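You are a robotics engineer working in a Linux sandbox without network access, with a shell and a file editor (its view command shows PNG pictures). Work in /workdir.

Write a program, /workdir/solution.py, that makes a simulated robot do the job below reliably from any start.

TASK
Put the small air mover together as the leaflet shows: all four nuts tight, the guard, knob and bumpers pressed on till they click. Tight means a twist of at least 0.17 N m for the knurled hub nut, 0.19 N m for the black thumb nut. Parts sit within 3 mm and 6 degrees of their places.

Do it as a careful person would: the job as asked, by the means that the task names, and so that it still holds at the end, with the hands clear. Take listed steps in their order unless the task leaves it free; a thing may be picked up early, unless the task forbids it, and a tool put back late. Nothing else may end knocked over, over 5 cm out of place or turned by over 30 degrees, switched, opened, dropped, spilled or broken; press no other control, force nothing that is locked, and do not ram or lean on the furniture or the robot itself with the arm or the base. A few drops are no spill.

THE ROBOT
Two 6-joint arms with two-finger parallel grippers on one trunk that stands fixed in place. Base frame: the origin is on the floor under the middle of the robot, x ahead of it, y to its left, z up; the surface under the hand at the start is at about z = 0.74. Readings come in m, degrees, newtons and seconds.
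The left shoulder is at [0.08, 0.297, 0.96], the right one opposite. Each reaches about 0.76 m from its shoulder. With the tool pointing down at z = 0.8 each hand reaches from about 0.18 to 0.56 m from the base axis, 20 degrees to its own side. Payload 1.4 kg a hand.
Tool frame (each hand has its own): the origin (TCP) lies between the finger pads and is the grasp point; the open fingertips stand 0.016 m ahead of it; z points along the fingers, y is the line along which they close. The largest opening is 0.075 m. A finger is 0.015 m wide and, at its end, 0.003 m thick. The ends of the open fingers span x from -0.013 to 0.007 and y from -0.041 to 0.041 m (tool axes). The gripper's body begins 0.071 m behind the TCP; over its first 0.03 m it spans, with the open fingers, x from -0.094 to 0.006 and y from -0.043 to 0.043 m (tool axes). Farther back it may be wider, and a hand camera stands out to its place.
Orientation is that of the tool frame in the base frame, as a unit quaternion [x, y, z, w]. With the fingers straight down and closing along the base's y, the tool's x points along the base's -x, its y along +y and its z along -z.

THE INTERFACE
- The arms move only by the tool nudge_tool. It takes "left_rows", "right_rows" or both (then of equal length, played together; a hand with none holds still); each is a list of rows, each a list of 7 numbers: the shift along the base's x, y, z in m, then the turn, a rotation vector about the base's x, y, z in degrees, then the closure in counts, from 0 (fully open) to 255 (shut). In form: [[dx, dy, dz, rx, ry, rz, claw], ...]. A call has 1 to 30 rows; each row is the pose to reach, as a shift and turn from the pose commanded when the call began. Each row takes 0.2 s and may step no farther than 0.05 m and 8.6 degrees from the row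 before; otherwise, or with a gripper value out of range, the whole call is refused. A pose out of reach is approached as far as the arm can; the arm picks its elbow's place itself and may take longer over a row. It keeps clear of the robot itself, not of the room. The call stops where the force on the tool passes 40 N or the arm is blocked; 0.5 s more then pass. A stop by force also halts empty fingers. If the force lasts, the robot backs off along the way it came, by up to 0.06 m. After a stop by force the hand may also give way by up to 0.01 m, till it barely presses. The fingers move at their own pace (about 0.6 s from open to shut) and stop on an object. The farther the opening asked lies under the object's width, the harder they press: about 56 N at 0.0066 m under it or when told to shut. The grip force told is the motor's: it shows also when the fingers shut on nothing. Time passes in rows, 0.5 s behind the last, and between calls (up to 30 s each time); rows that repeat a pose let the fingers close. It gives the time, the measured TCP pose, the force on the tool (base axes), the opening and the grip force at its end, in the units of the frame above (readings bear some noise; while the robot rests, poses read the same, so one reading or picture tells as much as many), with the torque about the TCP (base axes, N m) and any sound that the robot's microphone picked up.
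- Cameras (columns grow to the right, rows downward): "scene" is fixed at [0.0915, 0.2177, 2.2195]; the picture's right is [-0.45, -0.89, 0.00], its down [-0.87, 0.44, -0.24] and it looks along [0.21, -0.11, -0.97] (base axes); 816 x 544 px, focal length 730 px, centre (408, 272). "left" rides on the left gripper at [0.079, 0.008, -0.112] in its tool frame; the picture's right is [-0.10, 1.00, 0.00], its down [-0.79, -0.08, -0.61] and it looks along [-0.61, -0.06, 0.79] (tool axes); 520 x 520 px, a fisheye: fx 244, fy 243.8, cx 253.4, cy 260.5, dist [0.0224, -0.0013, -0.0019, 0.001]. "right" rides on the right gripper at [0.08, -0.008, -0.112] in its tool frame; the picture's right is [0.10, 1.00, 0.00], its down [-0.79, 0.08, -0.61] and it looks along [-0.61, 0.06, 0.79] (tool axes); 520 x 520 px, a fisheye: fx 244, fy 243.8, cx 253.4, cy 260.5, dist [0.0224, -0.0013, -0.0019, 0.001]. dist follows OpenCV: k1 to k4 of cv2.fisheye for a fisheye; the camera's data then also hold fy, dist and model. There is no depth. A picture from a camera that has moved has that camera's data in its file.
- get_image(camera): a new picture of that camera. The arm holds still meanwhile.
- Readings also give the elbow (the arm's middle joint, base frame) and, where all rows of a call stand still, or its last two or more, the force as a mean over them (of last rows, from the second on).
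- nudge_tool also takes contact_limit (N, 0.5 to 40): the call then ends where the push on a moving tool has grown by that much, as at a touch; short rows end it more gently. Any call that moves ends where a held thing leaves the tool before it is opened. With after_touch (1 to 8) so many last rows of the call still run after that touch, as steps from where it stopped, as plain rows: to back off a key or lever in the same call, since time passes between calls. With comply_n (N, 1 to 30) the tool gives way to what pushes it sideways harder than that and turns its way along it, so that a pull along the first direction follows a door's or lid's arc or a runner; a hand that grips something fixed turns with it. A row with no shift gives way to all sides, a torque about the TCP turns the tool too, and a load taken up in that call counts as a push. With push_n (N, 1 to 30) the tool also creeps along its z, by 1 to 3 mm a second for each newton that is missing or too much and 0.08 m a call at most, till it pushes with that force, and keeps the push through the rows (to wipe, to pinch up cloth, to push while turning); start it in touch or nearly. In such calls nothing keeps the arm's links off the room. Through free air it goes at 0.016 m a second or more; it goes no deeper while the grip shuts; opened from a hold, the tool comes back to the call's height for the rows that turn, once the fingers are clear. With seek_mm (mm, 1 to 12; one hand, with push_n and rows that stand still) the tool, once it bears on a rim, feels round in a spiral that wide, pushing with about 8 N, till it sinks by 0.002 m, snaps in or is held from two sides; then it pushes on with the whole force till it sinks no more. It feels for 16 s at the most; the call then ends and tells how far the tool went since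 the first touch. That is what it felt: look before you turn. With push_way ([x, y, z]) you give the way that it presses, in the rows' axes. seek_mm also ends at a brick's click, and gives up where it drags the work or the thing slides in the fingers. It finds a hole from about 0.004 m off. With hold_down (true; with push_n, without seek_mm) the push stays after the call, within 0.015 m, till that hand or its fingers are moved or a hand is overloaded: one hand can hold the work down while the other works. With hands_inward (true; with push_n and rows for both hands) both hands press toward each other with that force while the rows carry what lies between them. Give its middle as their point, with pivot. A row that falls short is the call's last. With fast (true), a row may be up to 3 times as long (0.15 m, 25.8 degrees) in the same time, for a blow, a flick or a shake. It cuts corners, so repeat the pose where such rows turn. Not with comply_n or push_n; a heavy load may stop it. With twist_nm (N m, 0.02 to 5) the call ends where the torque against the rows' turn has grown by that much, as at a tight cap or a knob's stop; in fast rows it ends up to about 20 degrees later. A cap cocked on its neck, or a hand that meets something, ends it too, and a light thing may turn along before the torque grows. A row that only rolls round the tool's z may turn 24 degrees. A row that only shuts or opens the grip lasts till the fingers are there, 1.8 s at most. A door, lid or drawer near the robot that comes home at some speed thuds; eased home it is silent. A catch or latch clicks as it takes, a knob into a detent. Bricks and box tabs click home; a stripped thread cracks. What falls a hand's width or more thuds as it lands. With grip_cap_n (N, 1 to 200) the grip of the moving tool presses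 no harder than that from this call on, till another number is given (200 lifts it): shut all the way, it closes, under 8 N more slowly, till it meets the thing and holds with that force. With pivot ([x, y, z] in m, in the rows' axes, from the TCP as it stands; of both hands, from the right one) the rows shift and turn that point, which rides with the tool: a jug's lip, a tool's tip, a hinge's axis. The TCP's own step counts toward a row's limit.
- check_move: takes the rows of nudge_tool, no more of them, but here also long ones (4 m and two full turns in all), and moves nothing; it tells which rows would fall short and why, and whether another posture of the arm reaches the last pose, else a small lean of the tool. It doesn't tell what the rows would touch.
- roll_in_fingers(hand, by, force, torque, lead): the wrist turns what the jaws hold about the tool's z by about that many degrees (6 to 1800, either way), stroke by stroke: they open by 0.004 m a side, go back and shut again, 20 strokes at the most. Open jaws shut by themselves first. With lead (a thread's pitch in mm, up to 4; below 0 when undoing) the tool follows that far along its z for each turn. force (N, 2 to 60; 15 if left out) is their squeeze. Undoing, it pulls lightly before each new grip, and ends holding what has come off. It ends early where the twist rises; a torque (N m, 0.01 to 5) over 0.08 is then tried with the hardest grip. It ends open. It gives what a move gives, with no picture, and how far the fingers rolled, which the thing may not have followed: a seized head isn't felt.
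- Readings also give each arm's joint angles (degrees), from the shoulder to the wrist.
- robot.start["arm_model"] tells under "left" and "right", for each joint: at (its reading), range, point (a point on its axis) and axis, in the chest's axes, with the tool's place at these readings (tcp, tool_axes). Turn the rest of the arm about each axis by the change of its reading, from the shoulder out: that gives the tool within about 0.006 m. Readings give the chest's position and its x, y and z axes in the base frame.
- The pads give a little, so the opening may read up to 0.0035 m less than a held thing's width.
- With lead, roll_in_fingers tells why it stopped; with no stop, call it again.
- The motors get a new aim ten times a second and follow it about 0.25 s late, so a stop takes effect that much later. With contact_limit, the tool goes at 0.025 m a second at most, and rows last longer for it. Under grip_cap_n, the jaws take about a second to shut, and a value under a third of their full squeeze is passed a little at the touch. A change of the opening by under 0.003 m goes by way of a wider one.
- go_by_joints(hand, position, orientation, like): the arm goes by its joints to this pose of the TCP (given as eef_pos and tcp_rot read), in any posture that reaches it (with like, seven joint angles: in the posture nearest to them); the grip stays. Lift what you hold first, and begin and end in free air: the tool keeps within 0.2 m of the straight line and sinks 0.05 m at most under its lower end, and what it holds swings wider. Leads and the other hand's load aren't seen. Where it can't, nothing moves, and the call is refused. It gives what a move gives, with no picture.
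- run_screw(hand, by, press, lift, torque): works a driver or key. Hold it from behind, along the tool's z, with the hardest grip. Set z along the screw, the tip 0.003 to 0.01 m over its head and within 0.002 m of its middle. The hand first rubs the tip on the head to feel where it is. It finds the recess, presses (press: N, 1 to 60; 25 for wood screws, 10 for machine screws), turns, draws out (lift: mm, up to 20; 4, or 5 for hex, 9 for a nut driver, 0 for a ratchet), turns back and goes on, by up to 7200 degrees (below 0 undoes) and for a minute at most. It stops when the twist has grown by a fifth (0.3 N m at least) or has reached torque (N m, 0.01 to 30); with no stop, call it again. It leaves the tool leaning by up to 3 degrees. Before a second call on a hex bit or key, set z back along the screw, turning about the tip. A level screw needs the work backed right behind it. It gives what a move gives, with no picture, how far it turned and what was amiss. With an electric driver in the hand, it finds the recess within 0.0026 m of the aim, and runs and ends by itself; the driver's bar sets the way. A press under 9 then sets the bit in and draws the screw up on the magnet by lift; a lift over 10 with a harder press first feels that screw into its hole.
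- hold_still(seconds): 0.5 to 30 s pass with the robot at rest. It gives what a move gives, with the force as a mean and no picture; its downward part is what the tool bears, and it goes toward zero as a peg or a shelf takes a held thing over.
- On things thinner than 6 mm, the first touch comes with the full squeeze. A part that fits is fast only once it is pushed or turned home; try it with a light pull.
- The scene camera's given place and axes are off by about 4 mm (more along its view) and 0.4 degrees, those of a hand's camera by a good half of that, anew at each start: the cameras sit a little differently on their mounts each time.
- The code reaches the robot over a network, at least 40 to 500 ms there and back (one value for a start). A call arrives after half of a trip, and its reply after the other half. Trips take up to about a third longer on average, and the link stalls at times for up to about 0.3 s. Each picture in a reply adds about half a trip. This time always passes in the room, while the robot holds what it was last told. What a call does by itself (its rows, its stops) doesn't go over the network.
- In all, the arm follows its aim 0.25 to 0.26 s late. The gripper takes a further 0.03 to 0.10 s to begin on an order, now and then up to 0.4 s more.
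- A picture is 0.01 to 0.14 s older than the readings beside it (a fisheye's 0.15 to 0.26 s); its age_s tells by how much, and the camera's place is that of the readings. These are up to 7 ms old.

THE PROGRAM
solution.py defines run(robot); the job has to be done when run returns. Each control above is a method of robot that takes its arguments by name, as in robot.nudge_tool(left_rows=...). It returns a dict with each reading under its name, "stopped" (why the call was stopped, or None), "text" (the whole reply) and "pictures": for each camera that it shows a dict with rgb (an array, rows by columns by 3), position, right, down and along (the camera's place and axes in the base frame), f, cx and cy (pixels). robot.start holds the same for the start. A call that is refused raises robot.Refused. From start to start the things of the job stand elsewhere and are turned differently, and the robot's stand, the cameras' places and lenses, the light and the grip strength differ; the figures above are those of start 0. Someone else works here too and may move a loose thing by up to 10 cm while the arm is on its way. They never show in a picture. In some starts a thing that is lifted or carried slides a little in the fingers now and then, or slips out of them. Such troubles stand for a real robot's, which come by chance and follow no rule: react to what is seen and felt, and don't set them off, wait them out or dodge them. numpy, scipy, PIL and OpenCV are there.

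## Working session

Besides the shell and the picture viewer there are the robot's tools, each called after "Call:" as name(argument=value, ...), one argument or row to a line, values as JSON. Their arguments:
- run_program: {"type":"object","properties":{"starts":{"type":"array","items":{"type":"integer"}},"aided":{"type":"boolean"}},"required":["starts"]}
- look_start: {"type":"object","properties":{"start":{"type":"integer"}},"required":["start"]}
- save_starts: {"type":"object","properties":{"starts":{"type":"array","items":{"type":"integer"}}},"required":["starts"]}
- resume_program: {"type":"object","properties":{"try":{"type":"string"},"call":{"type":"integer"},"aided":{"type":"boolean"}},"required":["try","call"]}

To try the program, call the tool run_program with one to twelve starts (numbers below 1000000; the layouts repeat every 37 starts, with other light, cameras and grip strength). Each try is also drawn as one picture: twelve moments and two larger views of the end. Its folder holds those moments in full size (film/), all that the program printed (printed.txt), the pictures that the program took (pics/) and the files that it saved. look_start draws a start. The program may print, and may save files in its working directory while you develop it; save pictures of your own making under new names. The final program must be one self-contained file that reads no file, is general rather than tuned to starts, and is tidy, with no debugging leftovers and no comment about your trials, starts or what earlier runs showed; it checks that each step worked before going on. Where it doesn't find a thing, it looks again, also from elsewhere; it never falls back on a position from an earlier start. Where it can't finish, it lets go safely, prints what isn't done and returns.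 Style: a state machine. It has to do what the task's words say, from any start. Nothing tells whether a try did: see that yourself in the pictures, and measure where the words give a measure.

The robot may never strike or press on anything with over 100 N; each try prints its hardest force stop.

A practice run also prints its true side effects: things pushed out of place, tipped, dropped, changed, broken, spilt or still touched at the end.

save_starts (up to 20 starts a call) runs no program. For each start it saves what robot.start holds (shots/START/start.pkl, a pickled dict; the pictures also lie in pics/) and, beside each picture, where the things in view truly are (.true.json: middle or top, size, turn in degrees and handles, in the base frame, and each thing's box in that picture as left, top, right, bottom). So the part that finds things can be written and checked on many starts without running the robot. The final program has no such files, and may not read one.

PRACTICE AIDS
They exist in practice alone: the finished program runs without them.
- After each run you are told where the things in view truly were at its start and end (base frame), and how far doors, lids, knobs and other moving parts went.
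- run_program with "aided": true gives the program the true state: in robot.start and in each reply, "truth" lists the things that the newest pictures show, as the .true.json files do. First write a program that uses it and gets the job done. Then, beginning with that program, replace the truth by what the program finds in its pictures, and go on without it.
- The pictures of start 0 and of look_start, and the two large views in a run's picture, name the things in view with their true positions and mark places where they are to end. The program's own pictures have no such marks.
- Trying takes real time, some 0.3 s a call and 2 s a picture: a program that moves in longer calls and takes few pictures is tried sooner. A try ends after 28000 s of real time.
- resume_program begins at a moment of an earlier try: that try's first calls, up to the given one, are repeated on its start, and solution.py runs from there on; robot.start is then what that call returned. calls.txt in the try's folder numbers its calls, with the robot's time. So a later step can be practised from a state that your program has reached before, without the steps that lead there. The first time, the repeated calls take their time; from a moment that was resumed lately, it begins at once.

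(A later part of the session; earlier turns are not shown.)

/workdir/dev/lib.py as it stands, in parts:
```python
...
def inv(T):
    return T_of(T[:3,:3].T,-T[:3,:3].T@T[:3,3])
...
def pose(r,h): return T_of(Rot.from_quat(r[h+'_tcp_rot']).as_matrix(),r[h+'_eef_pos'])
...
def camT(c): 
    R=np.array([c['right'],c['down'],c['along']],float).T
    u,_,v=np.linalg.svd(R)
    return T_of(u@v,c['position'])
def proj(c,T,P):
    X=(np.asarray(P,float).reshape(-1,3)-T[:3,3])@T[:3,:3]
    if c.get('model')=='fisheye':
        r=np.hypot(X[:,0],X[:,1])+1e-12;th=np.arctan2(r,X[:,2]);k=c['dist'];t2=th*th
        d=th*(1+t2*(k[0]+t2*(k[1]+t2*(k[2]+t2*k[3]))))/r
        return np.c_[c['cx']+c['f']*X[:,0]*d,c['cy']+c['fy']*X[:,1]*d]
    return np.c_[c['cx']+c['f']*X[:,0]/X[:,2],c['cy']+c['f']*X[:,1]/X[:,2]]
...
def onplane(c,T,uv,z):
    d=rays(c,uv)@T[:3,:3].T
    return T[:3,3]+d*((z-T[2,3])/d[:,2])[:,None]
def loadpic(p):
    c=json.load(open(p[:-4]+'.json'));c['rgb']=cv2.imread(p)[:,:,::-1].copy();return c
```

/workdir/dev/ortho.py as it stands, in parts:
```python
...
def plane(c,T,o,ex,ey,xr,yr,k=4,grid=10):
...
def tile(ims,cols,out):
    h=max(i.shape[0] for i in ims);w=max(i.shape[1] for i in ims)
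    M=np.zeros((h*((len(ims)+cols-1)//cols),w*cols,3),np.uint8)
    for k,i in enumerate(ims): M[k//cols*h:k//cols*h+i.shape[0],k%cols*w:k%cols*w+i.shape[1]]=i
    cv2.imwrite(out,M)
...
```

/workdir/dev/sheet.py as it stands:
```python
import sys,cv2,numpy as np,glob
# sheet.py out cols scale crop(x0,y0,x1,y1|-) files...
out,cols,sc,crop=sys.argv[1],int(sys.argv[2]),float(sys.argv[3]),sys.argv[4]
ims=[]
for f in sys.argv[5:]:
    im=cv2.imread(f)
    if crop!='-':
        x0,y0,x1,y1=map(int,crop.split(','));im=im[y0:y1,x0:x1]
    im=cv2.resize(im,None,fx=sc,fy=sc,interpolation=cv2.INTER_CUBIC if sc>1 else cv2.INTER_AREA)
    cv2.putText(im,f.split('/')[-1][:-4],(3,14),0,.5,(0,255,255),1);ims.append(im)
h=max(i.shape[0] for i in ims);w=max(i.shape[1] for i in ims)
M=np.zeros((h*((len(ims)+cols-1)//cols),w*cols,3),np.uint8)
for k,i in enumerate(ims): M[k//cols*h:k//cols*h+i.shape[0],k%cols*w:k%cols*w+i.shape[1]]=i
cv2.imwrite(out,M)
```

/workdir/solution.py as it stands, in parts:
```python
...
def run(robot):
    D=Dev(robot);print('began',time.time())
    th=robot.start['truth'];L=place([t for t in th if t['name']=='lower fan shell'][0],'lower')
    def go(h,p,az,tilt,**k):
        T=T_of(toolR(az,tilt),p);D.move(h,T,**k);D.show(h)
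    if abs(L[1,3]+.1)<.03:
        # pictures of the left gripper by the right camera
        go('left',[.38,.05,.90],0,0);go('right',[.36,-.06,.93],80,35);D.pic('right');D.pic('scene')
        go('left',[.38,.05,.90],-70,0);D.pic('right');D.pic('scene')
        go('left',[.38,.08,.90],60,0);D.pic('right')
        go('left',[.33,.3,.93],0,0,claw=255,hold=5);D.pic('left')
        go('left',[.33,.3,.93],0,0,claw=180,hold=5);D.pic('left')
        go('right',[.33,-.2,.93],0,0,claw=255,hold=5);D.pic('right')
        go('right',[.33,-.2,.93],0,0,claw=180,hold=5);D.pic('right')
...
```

```bash
cd /workdir; ls runs; cut -c1-125 runs/005*/printed.txt | sed 's/ t [0-9.]* / /'; grep -v '^right\|^chest\|elbow' runs/006*/printed.txt | head -12
```

```text
002_start1
003_start0
004_start1
005_start1
005_start5
began 1797869936.212317
1  p [0.2978 0.3482 0.9715] err mm [-2.2 -1.8  1.5] deg [0.1 0.3 1.4] F [0.0, -0.4, 2.1] M [-0.01, 0.05, 0.04] gap 0.07
[0.4071 0.0329 0.74  ]
2  p [0.4095 0.0301 0.8906] err mm [ 2.4 -2.8  0.6] deg [-1.1 -1.  -1. ] F [-4.6, 3.0, -1.5] M [-0.04, -0.01, 0.0] gap 
3  p [0.4035 0.0345 0.7742] err mm [-3.6  1.6  9.2] deg [ 0.6  0.6 -0.3] F [-3.9, 2.1, 13.6] M [-0.45, -1.59, 0.13] gap
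4  p [0.4092 0.0362 0.7727] err mm [2.1 3.3 7.7] deg [ 1.4 -1.  -2.1] F [2.4, -5.0, 14.6] M [0.95, -0.57, -0.36] gap 0.
clock: 8.6
left_eef_pos: [0.4092, 0.0362, 0.7727]
left_tcp_rot: [0.018, 1.0, 0.012, 0.009]
left_wrist_force: [2.4, -5.0, 14.6]
left_mean force: [0.38, -2.81, 14.61]
left_wrist_torque: [0.95, -0.57, -0.36]
left_finger_gap: 0.0077
left_grip_force: 56.2
left_joint angles: [34.6, 56.2, 0.0, 69.3, 54.4, 91.7, 32.5]
left_elbow: [0.2594, 0.1649, 1.1078]
right_eef_pos: [0.2764, -0.4324, 0.9656]
right_tcp_rot: [0.005, 1.0, -0.002, -0.006]
right_wrist_force: [0.3, -0.4, 0.6]
right_mean force: [0.35, -0.3, 0.18]
right_wrist_torque: [0.03, 0.01, 0.01]
right_finger_gap: 0.0751
right_grip_force: 0.1
right_joint angles: [-26.7, 4.9, 0.0, 102.8, 72.7, 90.5, -26.1]
right_elbow: [0.0961, -0.3197, 1.222]
left joints allow a turn about the tool's z of: [160.0, -80.0]
chest position: [-0.0003, -0.0, 0.96]
chest axes: [[1.0, 0.0, 0.0002], [0.0, 1.0, 0.0001], [-0.0002, -0.0001, 1.0]]
5  p [0.4097 0.0361 0.7752] err mm [ 2.6  3.2 -4.8] deg [ 1.5 -1.1 -1.3] F [-9.5, 3.0, -7.4] M [0.75, -0.22, -0.27] ga
clock: 10.6
left_eef_pos: [0.4097, 0.0361, 0.7752]
left_tcp_rot: [0.011, 1.0, 0.013, 0.01]
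left_wrist_force: [-9.5, 3.0, -7.4]
left_mean force: [-8.32, 2.48, -6.76]
left_wrist_torque: [0.75, -0.22, -0.27]
left_finger_gap: 0.0077
left_grip_force: 56.3
left_joint angles: [34.6, 56.1, 0.0, 68.8, 55.0, 91.9, 33.3]
left_elbow: [0.2594, 0.1649, 1.1078]
right_eef_pos: [0.2764, -0.4324, 0.9656]
right_tcp_rot: [0.005, 1.0, -0.002, -0.006]
right_wrist_force: [0.0, 0.1, 1.0]
right_mean force: [0.14, -0.17, 0.24]
right_wrist_torque: [-0.02, 0.01, -0.01]
right_finger_gap: 0.0751
right_grip_force: 0.1
right_joint angles: [-26.7, 4.9, 0.0, 102.8, 72.7, 90.5, -26.1]
right_elbow: [0.0961, -0.3197, 1.222]
left joints allow a turn about the tool's z of: [160.0, -80.0]
chest position: [-0.0, -0.0, 0.96]
chest axes: [[1.0, 0.0, -0.0001], [0.0, 1.0, 0.0001], [0.0001, -0.0001, 1.0]]
{'name': 'lower fan shell', 'centre': [0.403, -0.085, 0.792], 'size': [0.225, 0.228, 0.104], 'yaw': -80.0, 'tilt': 0, 'foot_t
7  p [0.4078 0.093  0.7747] err mm [ 0.7 -9.9 -5.3] deg [-1.4 -0.5  6.4] F [7.1, -8.2, -6.8] M [0.5, 0.41, 1.01] gap 0
clock: 14.8
left_eef_pos: [0.4078, 0.093, 0.7747]
left_tcp_rot: [0.289, 0.957, -0.01, 0.008]
left_wrist_force: [7.1, -8.2, -6.8]
left_mean force: [7.22, -7.95, -6.7]
left_wrist_torque: [0.5, 0.41, 1.01]
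left_finger_gap: 0.0076
left_grip_force: 55.8
left_joint angles: [30.7, 49.3, 0.0, 81.9, 47.7, 89.2, -2.9]
left_elbow: [0.2479, 0.1868, 1.1324]
right_eef_pos: [0.2764, -0.4323, 0.9656]
right_tcp_rot: [0.005, 1.0, -0.002, -0.006]
right_wrist_force: [0.2, -0.7, 0.5]
right_mean force: [0.59, -0.26, -0.01]
right_wrist_torque: [0.0, 0.0, -0.02]
right_finger_gap: 0.0751
right_grip_force: 0.1
right_joint angles: [-26.7, 4.9, 0.0, 102.8, 72.7, 90.5, -26.1]
right_elbow: [0.0961, -0.3197, 1.222]
left joints allow a turn about the tool's z of: [110.0, -130.0]
chest position: [-0.0, -0.0, 0.96]
chest axes: [[1.0, 0.0, -0.0001], [0.0, 1.0, 0.0001], [0.0001, -0.0001, 1.0]]
heard: thud
8  p [0.408  0.0929 0.7721] err mm [  0.9 -10.    7.1] deg [-1.5 -0.4  6.2] F [3.4, -6.3, 14.7] M [0.5, 0.11, 0.94] ga
9  p [0.4187 0.1039 0.7708] err mm [11.6  1.   5.8] deg [ 0.1 -2.7  2.2] F [-1.8, 7.5, 12.0] M [-1.33, -0.71, 0.43] ga
10  p [0.413  0.1011 0.8957] err mm [ 5.9 -1.8 -4.3] deg [-0.2 -1.3  0.2] F [0.2, 0.5, -1.4] M [0.03, -0.06, 0.03] gap
real 27.2384250164032
began 1797869935.7920523
1  p [0.2974 0.3493 0.9699] err mm [-2.6 -0.7 -0.1] deg [0.1 0.3 1.5] F [-3.7, 0.1, -2.0] M [0.0, 0.03, 0.02] gap 0.074
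[0.425  0.0875 0.74  ]
2  p [0.4278 0.0865 0.8899] err mm [ 2.8 -1.  -0.1] deg [-1. -1. -1.] F [-3.5, 2.8, -0.4] M [0.03, -0.01, -0.05] gap 0.
3  p [0.4244 0.0875 0.7763] err mm [-0.6  0.  11.3] deg [-0.1  0.2 -0.5] F [-4.6, 2.7, 16.7] M [-0.59, -1.5, 0.1] gap 0
4  p [0.4306 0.0805 0.7746] err mm [ 5.6 -7.   9.6] deg [-1.3 -1.4 -1.7] F [-2.7, -3.4, 16.5] M [0.8, -1.21, -0.36] gap
clock: 8.4
left_eef_pos: [0.4306, 0.0805, 0.7746]
left_tcp_rot: [0.015, 1.0, -0.011, 0.012]
left_wrist_force: [-2.7, -3.4, 16.5]
left_mean force: [-3.84, -3.8, 16.47]
left_wrist_torque: [0.8, -1.21, -0.36]
left_finger_gap: 0.007
left_grip_force: 54.1
left_joint angles: [27.8, 53.2, 0.0, 74.5, 50.5, 89.4, 26.1]
left_elbow: [0.2642, 0.1918, 1.119]
right_eef_pos: [0.2817, -0.429, 0.9672]
right_tcp_rot: [0.004, 1.0, -0.004, -0.003]
right_wrist_force: [0.2, 0.1, 0.4]
right_mean force: [0.1, -0.02, 0.01]
right_wrist_torque: [0.0, 0.03, 0.02]
right_finger_gap: 0.0748
right_grip_force: 0.1
right_joint angles: [-25.7, 5.3, 0.0, 102.1, 72.8, 90.5, -25.3]
right_elbow: [0.0999, -0.3171, 1.2213]
left joints allow a turn about the tool's z of: [150.0, -90.0]
chest position: [-0.0003, -0.0002, 0.96]
chest axes: [[1.0, 0.0, 0.0004], [0.0, 1.0, 0.0002], [-0.0004, -0.0002, 1.0]]
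5  p [0.4302 0.0808 0.7776] err mm [ 5.2 -6.7 -2.4] deg [-1.4 -1.5 -1.7] F [-1.4, -5.4, -2.2] M [0.7, -0.56, -0.44] ga
clock: 10.4
left_eef_pos: [0.4302, 0.0808, 0.7776]
left_tcp_rot: [0.015, 1.0, -0.012, 0.013]
left_wrist_force: [-1.4, -5.4, -2.2]
left_mean force: [-1.36, -5.84, -1.51]
left_wrist_torque: [0.7, -0.56, -0.44]
left_finger_gap: 0.007
left_grip_force: 54.0
left_joint angles: [27.8, 52.7, 0.0, 74.7, 50.6, 89.5, 26.1]
left_elbow: [0.2627, 0.1919, 1.1217]
right_eef_pos: [0.2817, -0.429, 0.9672]
right_tcp_rot: [0.004, 1.0, -0.004, -0.003]
right_wrist_force: [0.4, -0.6, -0.1]
right_mean force: [-0.12, 0.17, -0.01]
right_wrist_torque: [0.0, -0.02, 0.01]
right_finger_gap: 0.0748
right_grip_force: 0.0
right_joint angles: [-25.7, 5.3, 0.0, 102.1, 72.8, 90.5, -25.3]
right_elbow: [0.0999, -0.3171, 1.2213]
left joints allow a turn about the tool's z of: [150.0, -90.0]
chest position: [0.0, -0.0001, 0.96]
chest axes: [[1.0, 0.0, 0.0], [0.0, 1.0, 0.0002], [0.0, -0.0002, 1.0]]
{'name': 'lower fan shell', 'centre': [0.427, -0.035, 0.796], 'size': [0.225, 0.228, 0.104], 'yaw': -77.0, 'tilt': 3, 'foot_t
7  p [0.4391 0.1424 0.7757] err mm [ 14.1 -15.1  -4.3] deg [-3.  -3.7  4.9] F [3.7, -6.2, -6.8] M [0.14, -0.13, 0.78] 
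clock: 14.6
left_eef_pos: [0.4391, 0.1424, 0.7757]
left_tcp_rot: [0.301, 0.953, -0.014, 0.039]
left_wrist_force: [3.7, -6.2, -6.8]
left_mean force: [5.2, -6.46, -5.78]
left_wrist_torque: [0.14, -0.13, 0.78]
left_finger_gap: 0.0063
left_grip_force: 53.6
left_joint angles: [23.4, 47.0, 0.0, 85.5, 42.9, 88.9, -11.8]
left_elbow: [0.2591, 0.215, 1.1401]
right_eef_pos: [0.2817, -0.429, 0.9672]
right_tcp_rot: [0.004, 1.0, -0.004, -0.003]
right_wrist_force: [-0.5, -0.3, 0.4]
right_mean force: [0.31, -0.33, 0.0]
right_wrist_torque: [0.0, 0.02, 0.03]
right_finger_gap: 0.0748
right_grip_force: 0.0
right_joint angles: [-25.7, 5.3, 0.0, 102.1, 72.8, 90.5, -25.3]
right_elbow: [0.0999, -0.3171, 1.2213]
left joints allow a turn about the tool's z of: [100.0, -140.0]
chest position: [0.0001, -0.0001, 0.96]
chest axes: [[1.0, 0.0, -0.0001], [0.0, 1.0, 0.0001], [0.0001, -0.0001, 1.0]]
8  p [0.438  0.143  0.7726] err mm [ 13.  -14.5   7.6] deg [-3.  -3.4  4.8] F [3.7, -5.4, 15.9] M [0.41, 0.3, 0.8] gap
9  p [0.4454 0.1558 0.7715] err mm [20.4 -1.7  6.5] deg [-0.7 -4.9  2.8] F [3.7, 5.8, 14.5] M [-1.34, -0.56, 0.58] gap
10  p [0.4271 0.1568 0.8968] err mm [ 2.1 -0.7 -3.2] deg [-0.  -0.7  0.4] F [-0.3, 1.4, -2.8] M [0.02, -0.08, 0.01] ga
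real 28.646854877471924grep: runs/006*/printed.txt: No such file or directory
```

```bash
cd /workdir; sed -i 's/if abs(L\[1,3\]+.1)<.03:/sys.stdout=open("out.txt","w")\n    if True:/' solution.py; echo "    sys.stdout.flush()" >> solution.py
```

```text
(no output)
```

Call:
run_program(
  starts=[38],
  aided=true,
)

```text
start 38: the program ran to its end; ended at 59 s after 51 calls; force stops 0; side effects: none; picture: runs/006_start38/film.png
truly, at the start (base frame, m): lower fan shell middle [0.385, -0.078, 0.792], turned -89.0 degrees; rubber motor mount middle [0.308, 0.101, 0.747], turned -76.0 degrees; rubber motor mount middle [0.271, 0.29, 0.747], turned -141.0 degrees; rubber motor mount middle [0.353, 0.097, 0.747], turned -170.0 degrees; fan motor middle [0.307, -0.321, 0.771], turned -140.0 degrees; white impeller middle [0.521, -0.322, 0.754], turned -103.0 degrees; green capacitor middle [0.352, -0.43, 0.763], turned 79.0 degrees; snout grille middle [0.535, -0.435, 0.784], turned -90.0 degrees; upper fan shell middle [0.476, 0.237, 0.771], turned -90.0 degrees; knurled hub nut middle [0.403, -0.288, 0.747], turned -176.0 degrees; inlet guard middle [0.392, -0.547, 0.753], turned -70.0 degrees; yellow speed knob middle [0.541, 0.059, 0.749], turned -60.0 degrees; black thumb nut middle [0.3, 0.181, 0.748], turned -179.0 degrees; black thumb nut middle [0.593, 0.074, 0.748], turned 66.0 degrees; black thumb nut middle [0.437, 0.084, 0.748], turned -37.0 degrees; rubber bumper middle [0.243, 0.154, 0.749], turned -41.0 degrees
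truly, at the end (base frame, m): lower fan shell middle [0.385, -0.078, 0.792], turned -89.0 degrees; rubber motor mount middle [0.308, 0.101, 0.747], turned -76.0 degrees; rubber motor mount middle [0.271, 0.29, 0.747], turned -141.0 degrees; rubber motor mount middle [0.353, 0.097, 0.747], turned -170.0 degrees; fan motor middle [0.307, -0.321, 0.771], turned -140.0 degrees; white impeller middle [0.521, -0.322, 0.754], turned -103.0 degrees; green capacitor middle [0.352, -0.43, 0.763], turned 79.0 degrees; snout grille middle [0.535, -0.435, 0.784], turned -90.0 degrees; upper fan shell middle [0.476, 0.237, 0.771], turned -90.0 degrees; knurled hub nut middle [0.403, -0.288, 0.747], turned -176.0 degrees; inlet guard middle [0.392, -0.547, 0.753], turned -70.0 degrees; yellow speed knob middle [0.541, 0.059, 0.749], turned -60.0 degrees; black thumb nut middle [0.3, 0.181, 0.748], turned -179.0 degrees; black thumb nut middle [0.593, 0.074, 0.748], turned 66.0 degrees; black thumb nut middle [0.437, 0.084, 0.748], turned -37.0 degrees; rubber bumper middle [0.243, 0.154, 0.749], turned -41.0 degrees
began 1797870065.2528422
```

```bash
cd /workdir; cat runs/006*/out.txt | sed 's/ t [0-9.]* / /; s/ F .* gap/ gap/; s/ p \[[^]]*\]//'; ls runs/006*/pics/*.png | xargs -n1 basename | tr '\n' ' '; P=$(ls -d runs/006*)/pics; python3 dev/sheet.py v/a.png 3 1 - $(ls $P/*_right.png $P/*_left.png | grep -v /000)
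```

```text
1  err mm [-0.4  1.2  0.7] deg [-0.1 -0.2 -0.9] gap 0.0752  2.0s
2  err mm [-0.9 -3.2  0.5] deg [-1.1  0.8 -1.7] gap 0.075  3.3s
5  err mm [29.5  4.3 -4.3] deg [ 1.4 -7.8  7.1] gap 0.074  2.1s
8  err mm [-4.5  3.8 -2.5] deg [ 1.1  0.9 -2.9] gap 0.0752  3.9s
10  err mm [ 1.5  1.3 -0.9] deg [ 0.6 -0.3  0.6] gap 0.0  3.0s
12  err mm [ 0.6  1.1 -0.8] deg [ 0.6 -0.3  0.5] gap 0.022  1.8s
14  err mm [0.2 1.1 0.5] deg [ 0.7 -0.2  0.5] gap 0.0  4.2s
16  err mm [0.4 1.9 0.6] deg [ 0.9 -0.3  0.6] gap 0.0219  2.3s
18  err mm [1.5 2.6 0.1] deg [ 0.7 -0.7 -1.4] gap 0.0219  1.6s
step 0 1 19  err mm [-0.1  2.1  0.5] deg [ 0.4 -0.3 -0.5] gap 0.0219  0.9s
step 0 1 20  err mm [0.  1.9 1.2] deg [ 0.4 -0.3 -0.4] gap 0.0219  1.5s
step 0 1 21  err mm [0.2 2.3 0.9] deg [ 0.4 -0.3 -0.4] gap 0.0219  0.9s
step 0 1 22  err mm [0.3 2.  0.7] deg [ 0.4 -0.3 -0.4] gap 0.0219  0.9s
step 0 -1 23  err mm [0.7 2.3 0.8] deg [ 0.4 -0.2 -0.3] gap 0.0219  0.9s
step 0 -1 24  err mm [ 0.3  1.5 -0.1] deg [ 0.3  0.1 -0.3] gap 0.0219  0.9s
step 0 -1 25  err mm [-0.2  1.3 -1.1] deg [ 0.2  0.4 -0.3] gap 0.0219  0.8s
step 0 -1 26  err mm [-1.2  1.1 -1.6] deg [ 0.1  0.6 -0.2] gap 0.0219  1.5s
step 0 -1 27  err mm [-1.6  0.7 -0.8] deg [ 0.1  0.7 -0.2] gap 0.0219  1.0s
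step 0 -1 28  err mm [-1.8  0.3 -1.6] deg [ 0.1  0.7 -0.2] gap 0.0219  0.7s
step 0 2 29  err mm [-1.2  0.8 -0.1] deg [ 0.3  0.2 -0.3] gap 0.0219  0.7s
step 1 1 30  err mm [-1.2  0.6 -0.1] deg [ 0.3  0.2 -0.2] gap 0.0219  0.7s
step 1 1 31  err mm [-0.6  1.1  0.4] deg [0.3 0.1 0. ] gap 0.0219  0.7s
step 1 1 32  err mm [0.7 1.  1.4] deg [ 0.4 -0.2  0. ] gap 0.0219  1.4s
step 1 1 33  err mm [0.1 1.2 1.2] deg [ 0.4 -0.2  0.2] gap 0.0219  0.7s
step 1 -1 34  err mm [0.3 1.8 1.2] deg [ 0.4 -0.3  0.1] gap 0.0219  0.8s
step 1 -1 35  err mm [0.4 1.6 1.1] deg [ 0.4 -0.2  0. ] gap 0.0219  1.0s
step 1 -1 36  err mm [-0.7  1.3  0. ] deg [ 0.2  0.  -0.1] gap 0.0219  0.8s
step 1 -1 37  err mm [-0.7  2.   0. ] deg [ 0.2  0.  -0.1] gap 0.0219  1.0s
step 1 -1 38  err mm [-1.3  1.8 -0.5] deg [ 0.2  0.3 -0.2] gap 0.0219  1.6s
step 1 -1 39  err mm [-1.   2.2 -0.6] deg [ 0.2  0.3 -0.3] gap 0.0219  0.8s
step 1 2 40  err mm [-1.5  1.  -0.6] deg [ 0.2  0.3 -0.2] gap 0.0219  1.1s
step 2 1 41  err mm [-1.4  1.  -1.6] deg [ 0.2  0.3 -0.2] gap 0.0219  1.0s
step 2 1 42  err mm [-1.5  1.2 -2.2] deg [ 0.2  0.3 -0.2] gap 0.0219  0.9s
step 2 1 43  err mm [-0.2  1.9 -1.7] deg [ 0.3  0.1 -0.2] gap 0.0219  0.8s
step 2 1 44  err mm [-0.8  1.5 -2.2] deg [ 0.2  0.2 -0.2] gap 0.0219  1.3s
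step 2 -1 45  err mm [-1.   1.6 -1.3] deg [ 0.2  0.2 -0.2] gap 0.0219  0.6s
step 2 -1 46  err mm [-1.   1.6 -0.3] deg [ 0.2  0.2 -0.1] gap 0.0219  0.7s
step 2 -1 47  err mm [-0.9  1.8  0.5] deg [ 0.2  0.2 -0.1] gap 0.0219  0.7s
step 2 -1 48  err mm [-1.8  0.7  0.4] deg [ 0.2  0.4 -0.2] gap 0.0219  0.7s
step 2 -1 49  err mm [-1.5  0.7  0.3] deg [ 0.2  0.4 -0.2] gap 0.0219  0.6s
step 2 -1 50  err mm [-1.3  0.9  1. ] deg [ 0.2  0.4 -0.2] gap 0.0219  1.5s
step 2 2 51  err mm [-0.8  0.8 -0.4] deg [ 0.2  0.2 -0.2] gap 0.0219  0.8s
real 74.93746376037598
000_left.png 000_right.png 000_scene.png 004_right.png 005_scene.png 007_right.png 008_scene.png 010_right.png 013_left.png 015_left.png 018_right.png 020_right.png 
```

View /workdir/v/a.png

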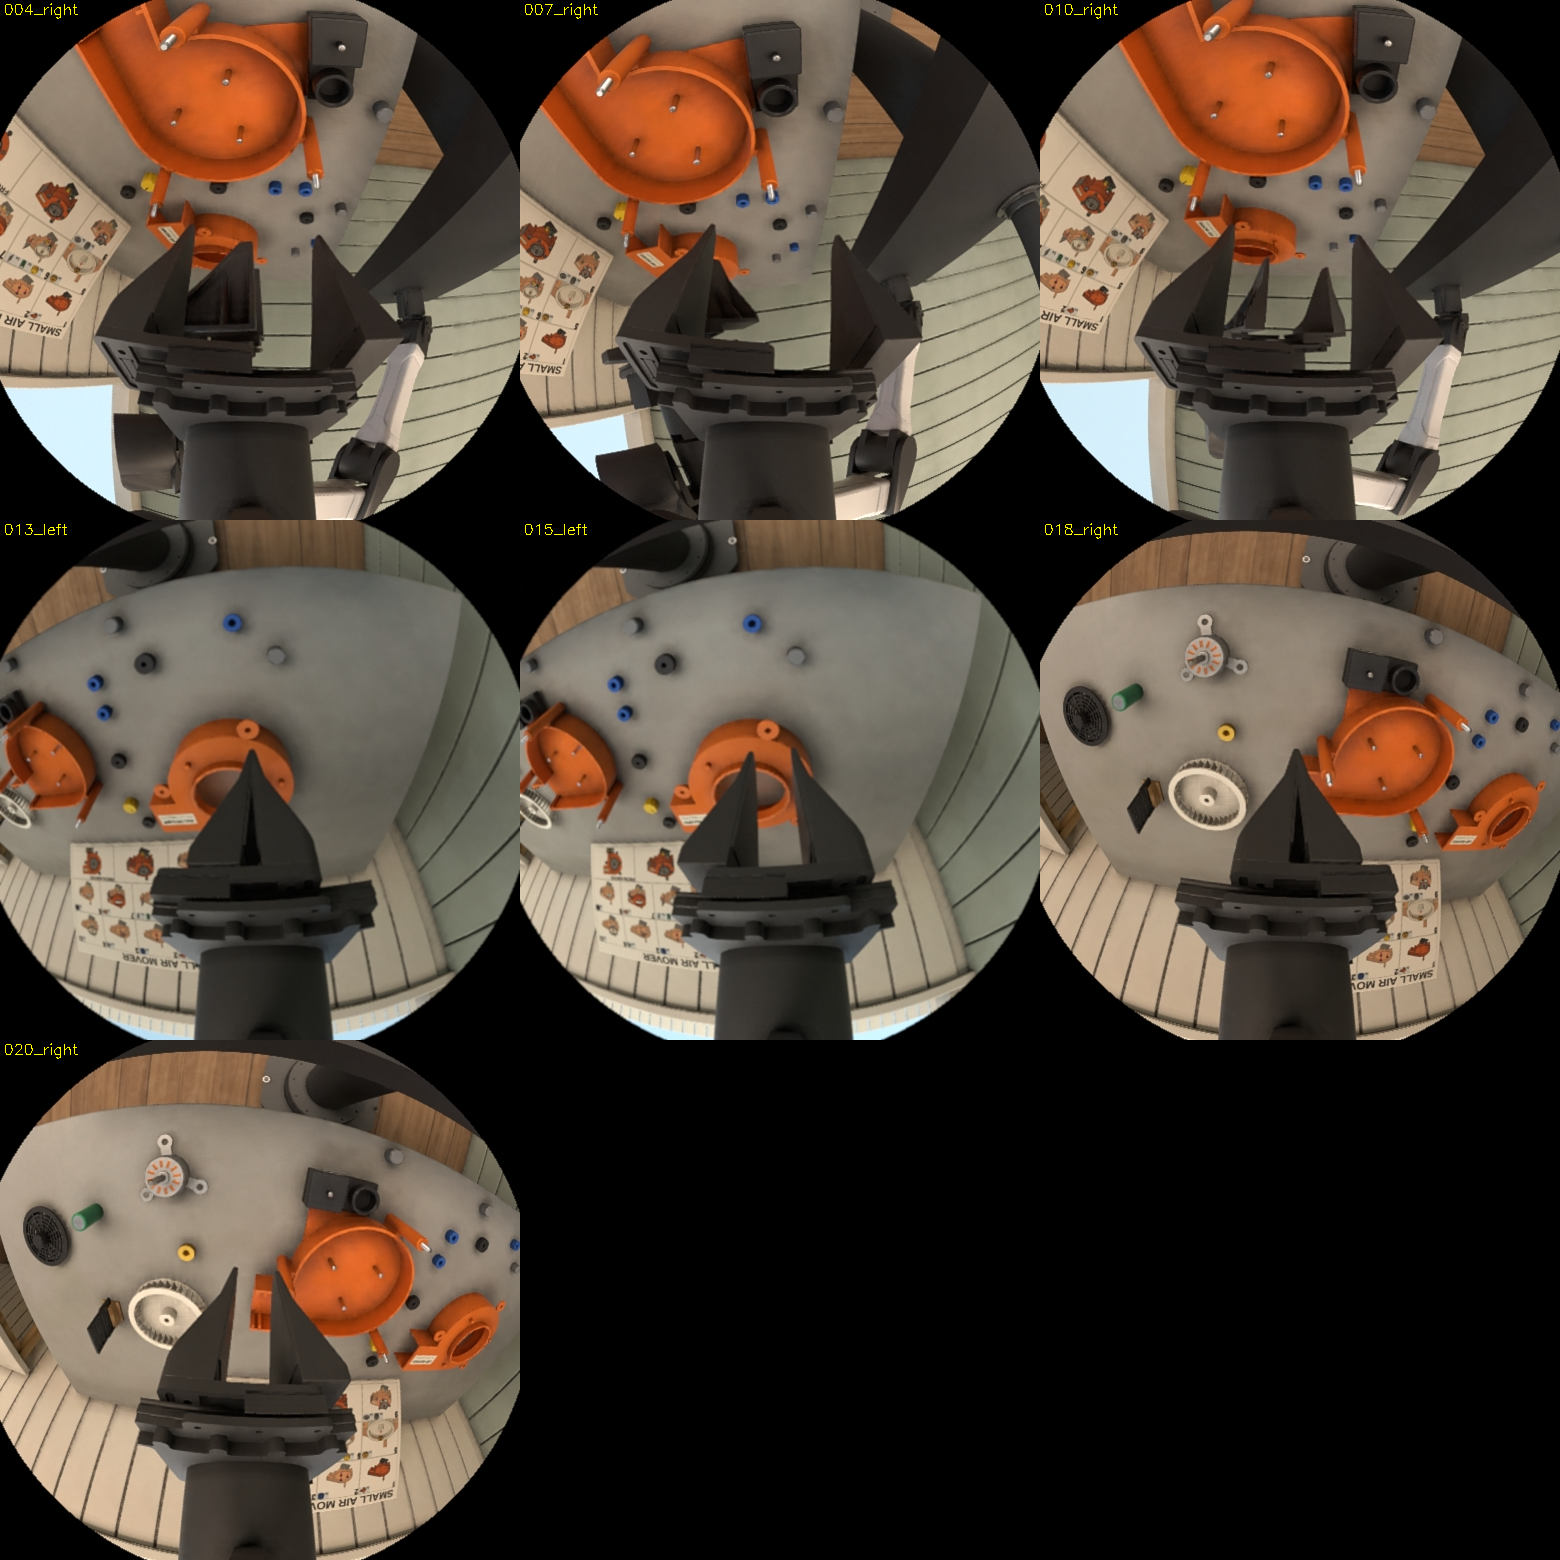

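```bash
cd /workdir/dev; cat > t6.py <<'EOF'
from ortho import *
ims=[]
for s in(4,9):
    d=pickle.load(open(f'../shots/{s}/start.pkl','rb'));c=d['pictures']['scene'];T=pose(d,'right')
    c['rgb']=(255*(c['rgb']/255.)**.6).astype(np.uint8)
    ims.append(plane(c,camT(c),T[:3,3]+T[:3,1]*(-.0375 if s==9 else -.0375),T[:3,0],-T[:3,2],(-120,130),(-30,190),2.2))
log=pickle.load(open('../runs/006_start38/log.pkl','rb'))
for e in [e for e in log if 'pic' in e and e['args']['camera']=='right'][-3::2]:
    c=e['pic'];T=pose(e['state'],'right');c['rgb']=(255*(c['rgb']/255.)**.6).astype(np.uint8)
    ims.append(plane(c,camT(c),T[:3,3]+T[:3,0]*.006,T[:3,1],-T[:3,2],(-90,90),(-30,110),4))
tile(ims,2,'../v/a.png')
EOF
python3 t6.py
```

```text
(no output)
```

View /workdir/v/a.png

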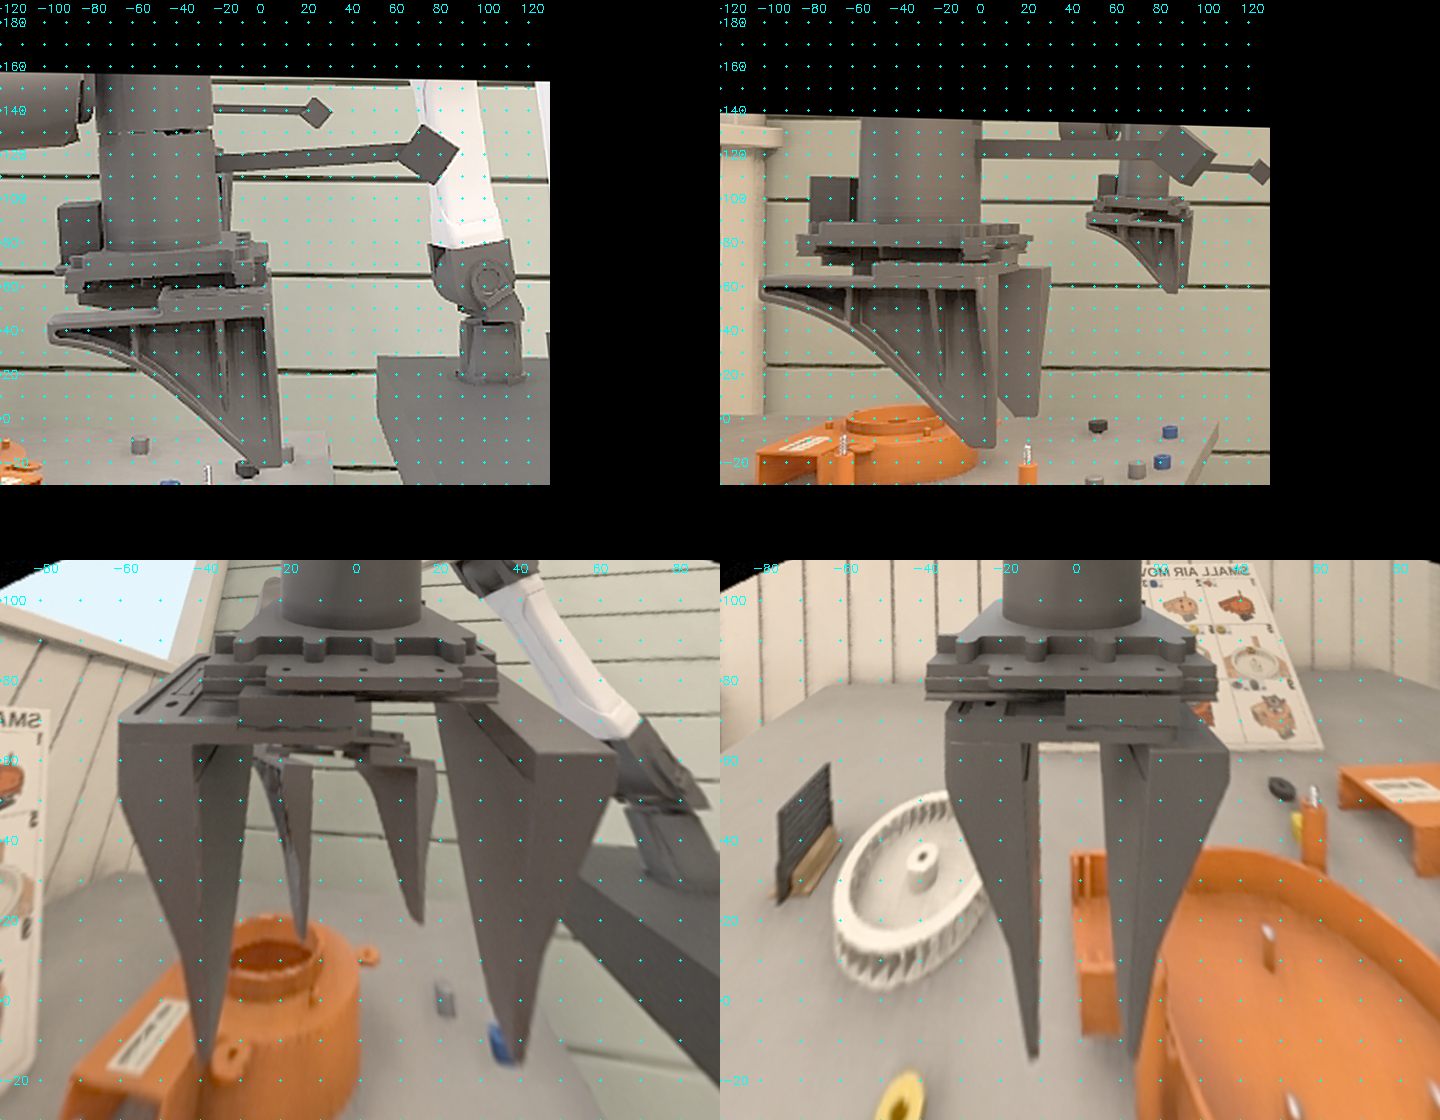

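```bash
cd /workdir/dev; cat > t7.py <<'EOF'
from ortho import *
ims=[]
for h in G:
  for s in range(0,10):
    d=pickle.load(open(f'../shots/{s}/start.pkl','rb'));c=d['pictures'][h];X=inv(pose(d,h))@camT(c)
    im=cv2.resize(c['rgb'][205:285,160:350,::-1],None,fx=2,fy=2,interpolation=cv2.INTER_CUBIC)
    for sg in(-1,1):
        for p in([.007,.0375*sg,.016],[.007,.0405*sg,.016],[-.007,.0375*sg,.016]):
            u=proj(c,X,p)[0];cv2.circle(im,(int((u[0]-160+.5)*2),int((u[1]-205+.5)*2)),1,(0,255,0),-1)
    cv2.line(im,(0,40),(400,40),(0,255,255));cv2.line(im,(60,0),(60,200),(0,255,255));cv2.line(im,(310,0),(310,200),(0,255,255))
    ims.append(im)
    if s<10: print(h,s,(X[:3,3]*1e3).round(1),c['f'],c['cx'],c['cy'])
tile(ims,4,'../v/a.png')
for s,uv,z in((8,[[698,390],[410,543]],[.85,.88,.9,.92]),(0,[[285,470],[690,262]],[.85,.88,.9,.92]),(3,[[1092-816,674-544],[1094-816,875-544]],[.85,.88,.9,.92])):
    c=loadpic(f'../shots/{s}/pics/000_scene.png')
    for zz in z: print(s,zz,onplane(c,camT(c),uv,zz)[:,:2].ravel())
EOF
python3 t7.py
```

```text
left 0 [  79.6    8.7 -111.8] 244.0 253.4 260.5
left 1 [  80.2    8.4 -111.5] 244.0 253.4 260.5
left 2 [  78.5    7.5 -111.9] 244.0 253.4 260.5
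left 3 [  79.3    8.9 -111.7] 244.0 253.4 260.5
left 4 [  80.     8.7 -112.1] 244.0 253.4 260.5
left 5 [  79.7    9.1 -111.6] 244.0 253.4 260.5
left 6 [  79.2    9.  -111.9] 244.0 253.4 260.5
left 7 [  79.2    7.2 -111.9] 244.0 253.4 260.5
left 8 [  78.9    8.3 -111.8] 244.0 253.4 260.5
left 9 [  78.4    8.4 -111.9] 244.0 253.4 260.5
right 0 [  79.8   -8.  -112. ] 244.0 253.4 260.5
right 1 [  79.4   -7.9 -111.9] 244.0 253.4 260.5
right 2 [  80.    -7.9 -111.9] 244.0 253.4 260.5
right 3 [  79.5   -8.1 -111.9] 244.0 253.4 260.5
right 4 [  79.6   -8.3 -112.1] 244.0 253.4 260.5
right 5 [  79.4   -8.2 -111.8] 244.0 253.4 260.5
right 6 [  79.7   -8.3 -112. ] 244.0 253.4 260.5
right 7 [  79.4   -7.3 -112. ] 244.0 253.4 260.5
right 8 [  79.7   -7.8 -112. ] 244.0 253.4 260.5
right 9 [  79.6   -8.  -112. ] 244.0 253.4 260.5
8 0.85 [ 0.1599 -0.4338  0.1356  0.0863]
8 0.88 [ 0.1642 -0.4217  0.1406  0.0842]
8 0.9 [ 0.1671 -0.4136  0.144   0.0827]
8 0.92 [ 0.17   -0.4055  0.1473  0.0813]
0 0.85 [ 0.165   0.4303  0.1641 -0.4327]
0 0.88 [ 0.1634  0.4256  0.1626 -0.4184]
0 0.9 [ 0.1624  0.4225  0.1615 -0.4089]
0 0.92 [ 0.1613  0.4194  0.1604 -0.3994]
3 0.85 [ 0.1718  0.5149  0.1707 -0.4099]
3 0.88 [ 0.1744  0.4002  0.1733 -0.4565]
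3 0.9 [ 0.1761  0.3237  0.1751 -0.4876]
3 0.92 [ 0.1778  0.2472  0.1769 -0.5187]
```

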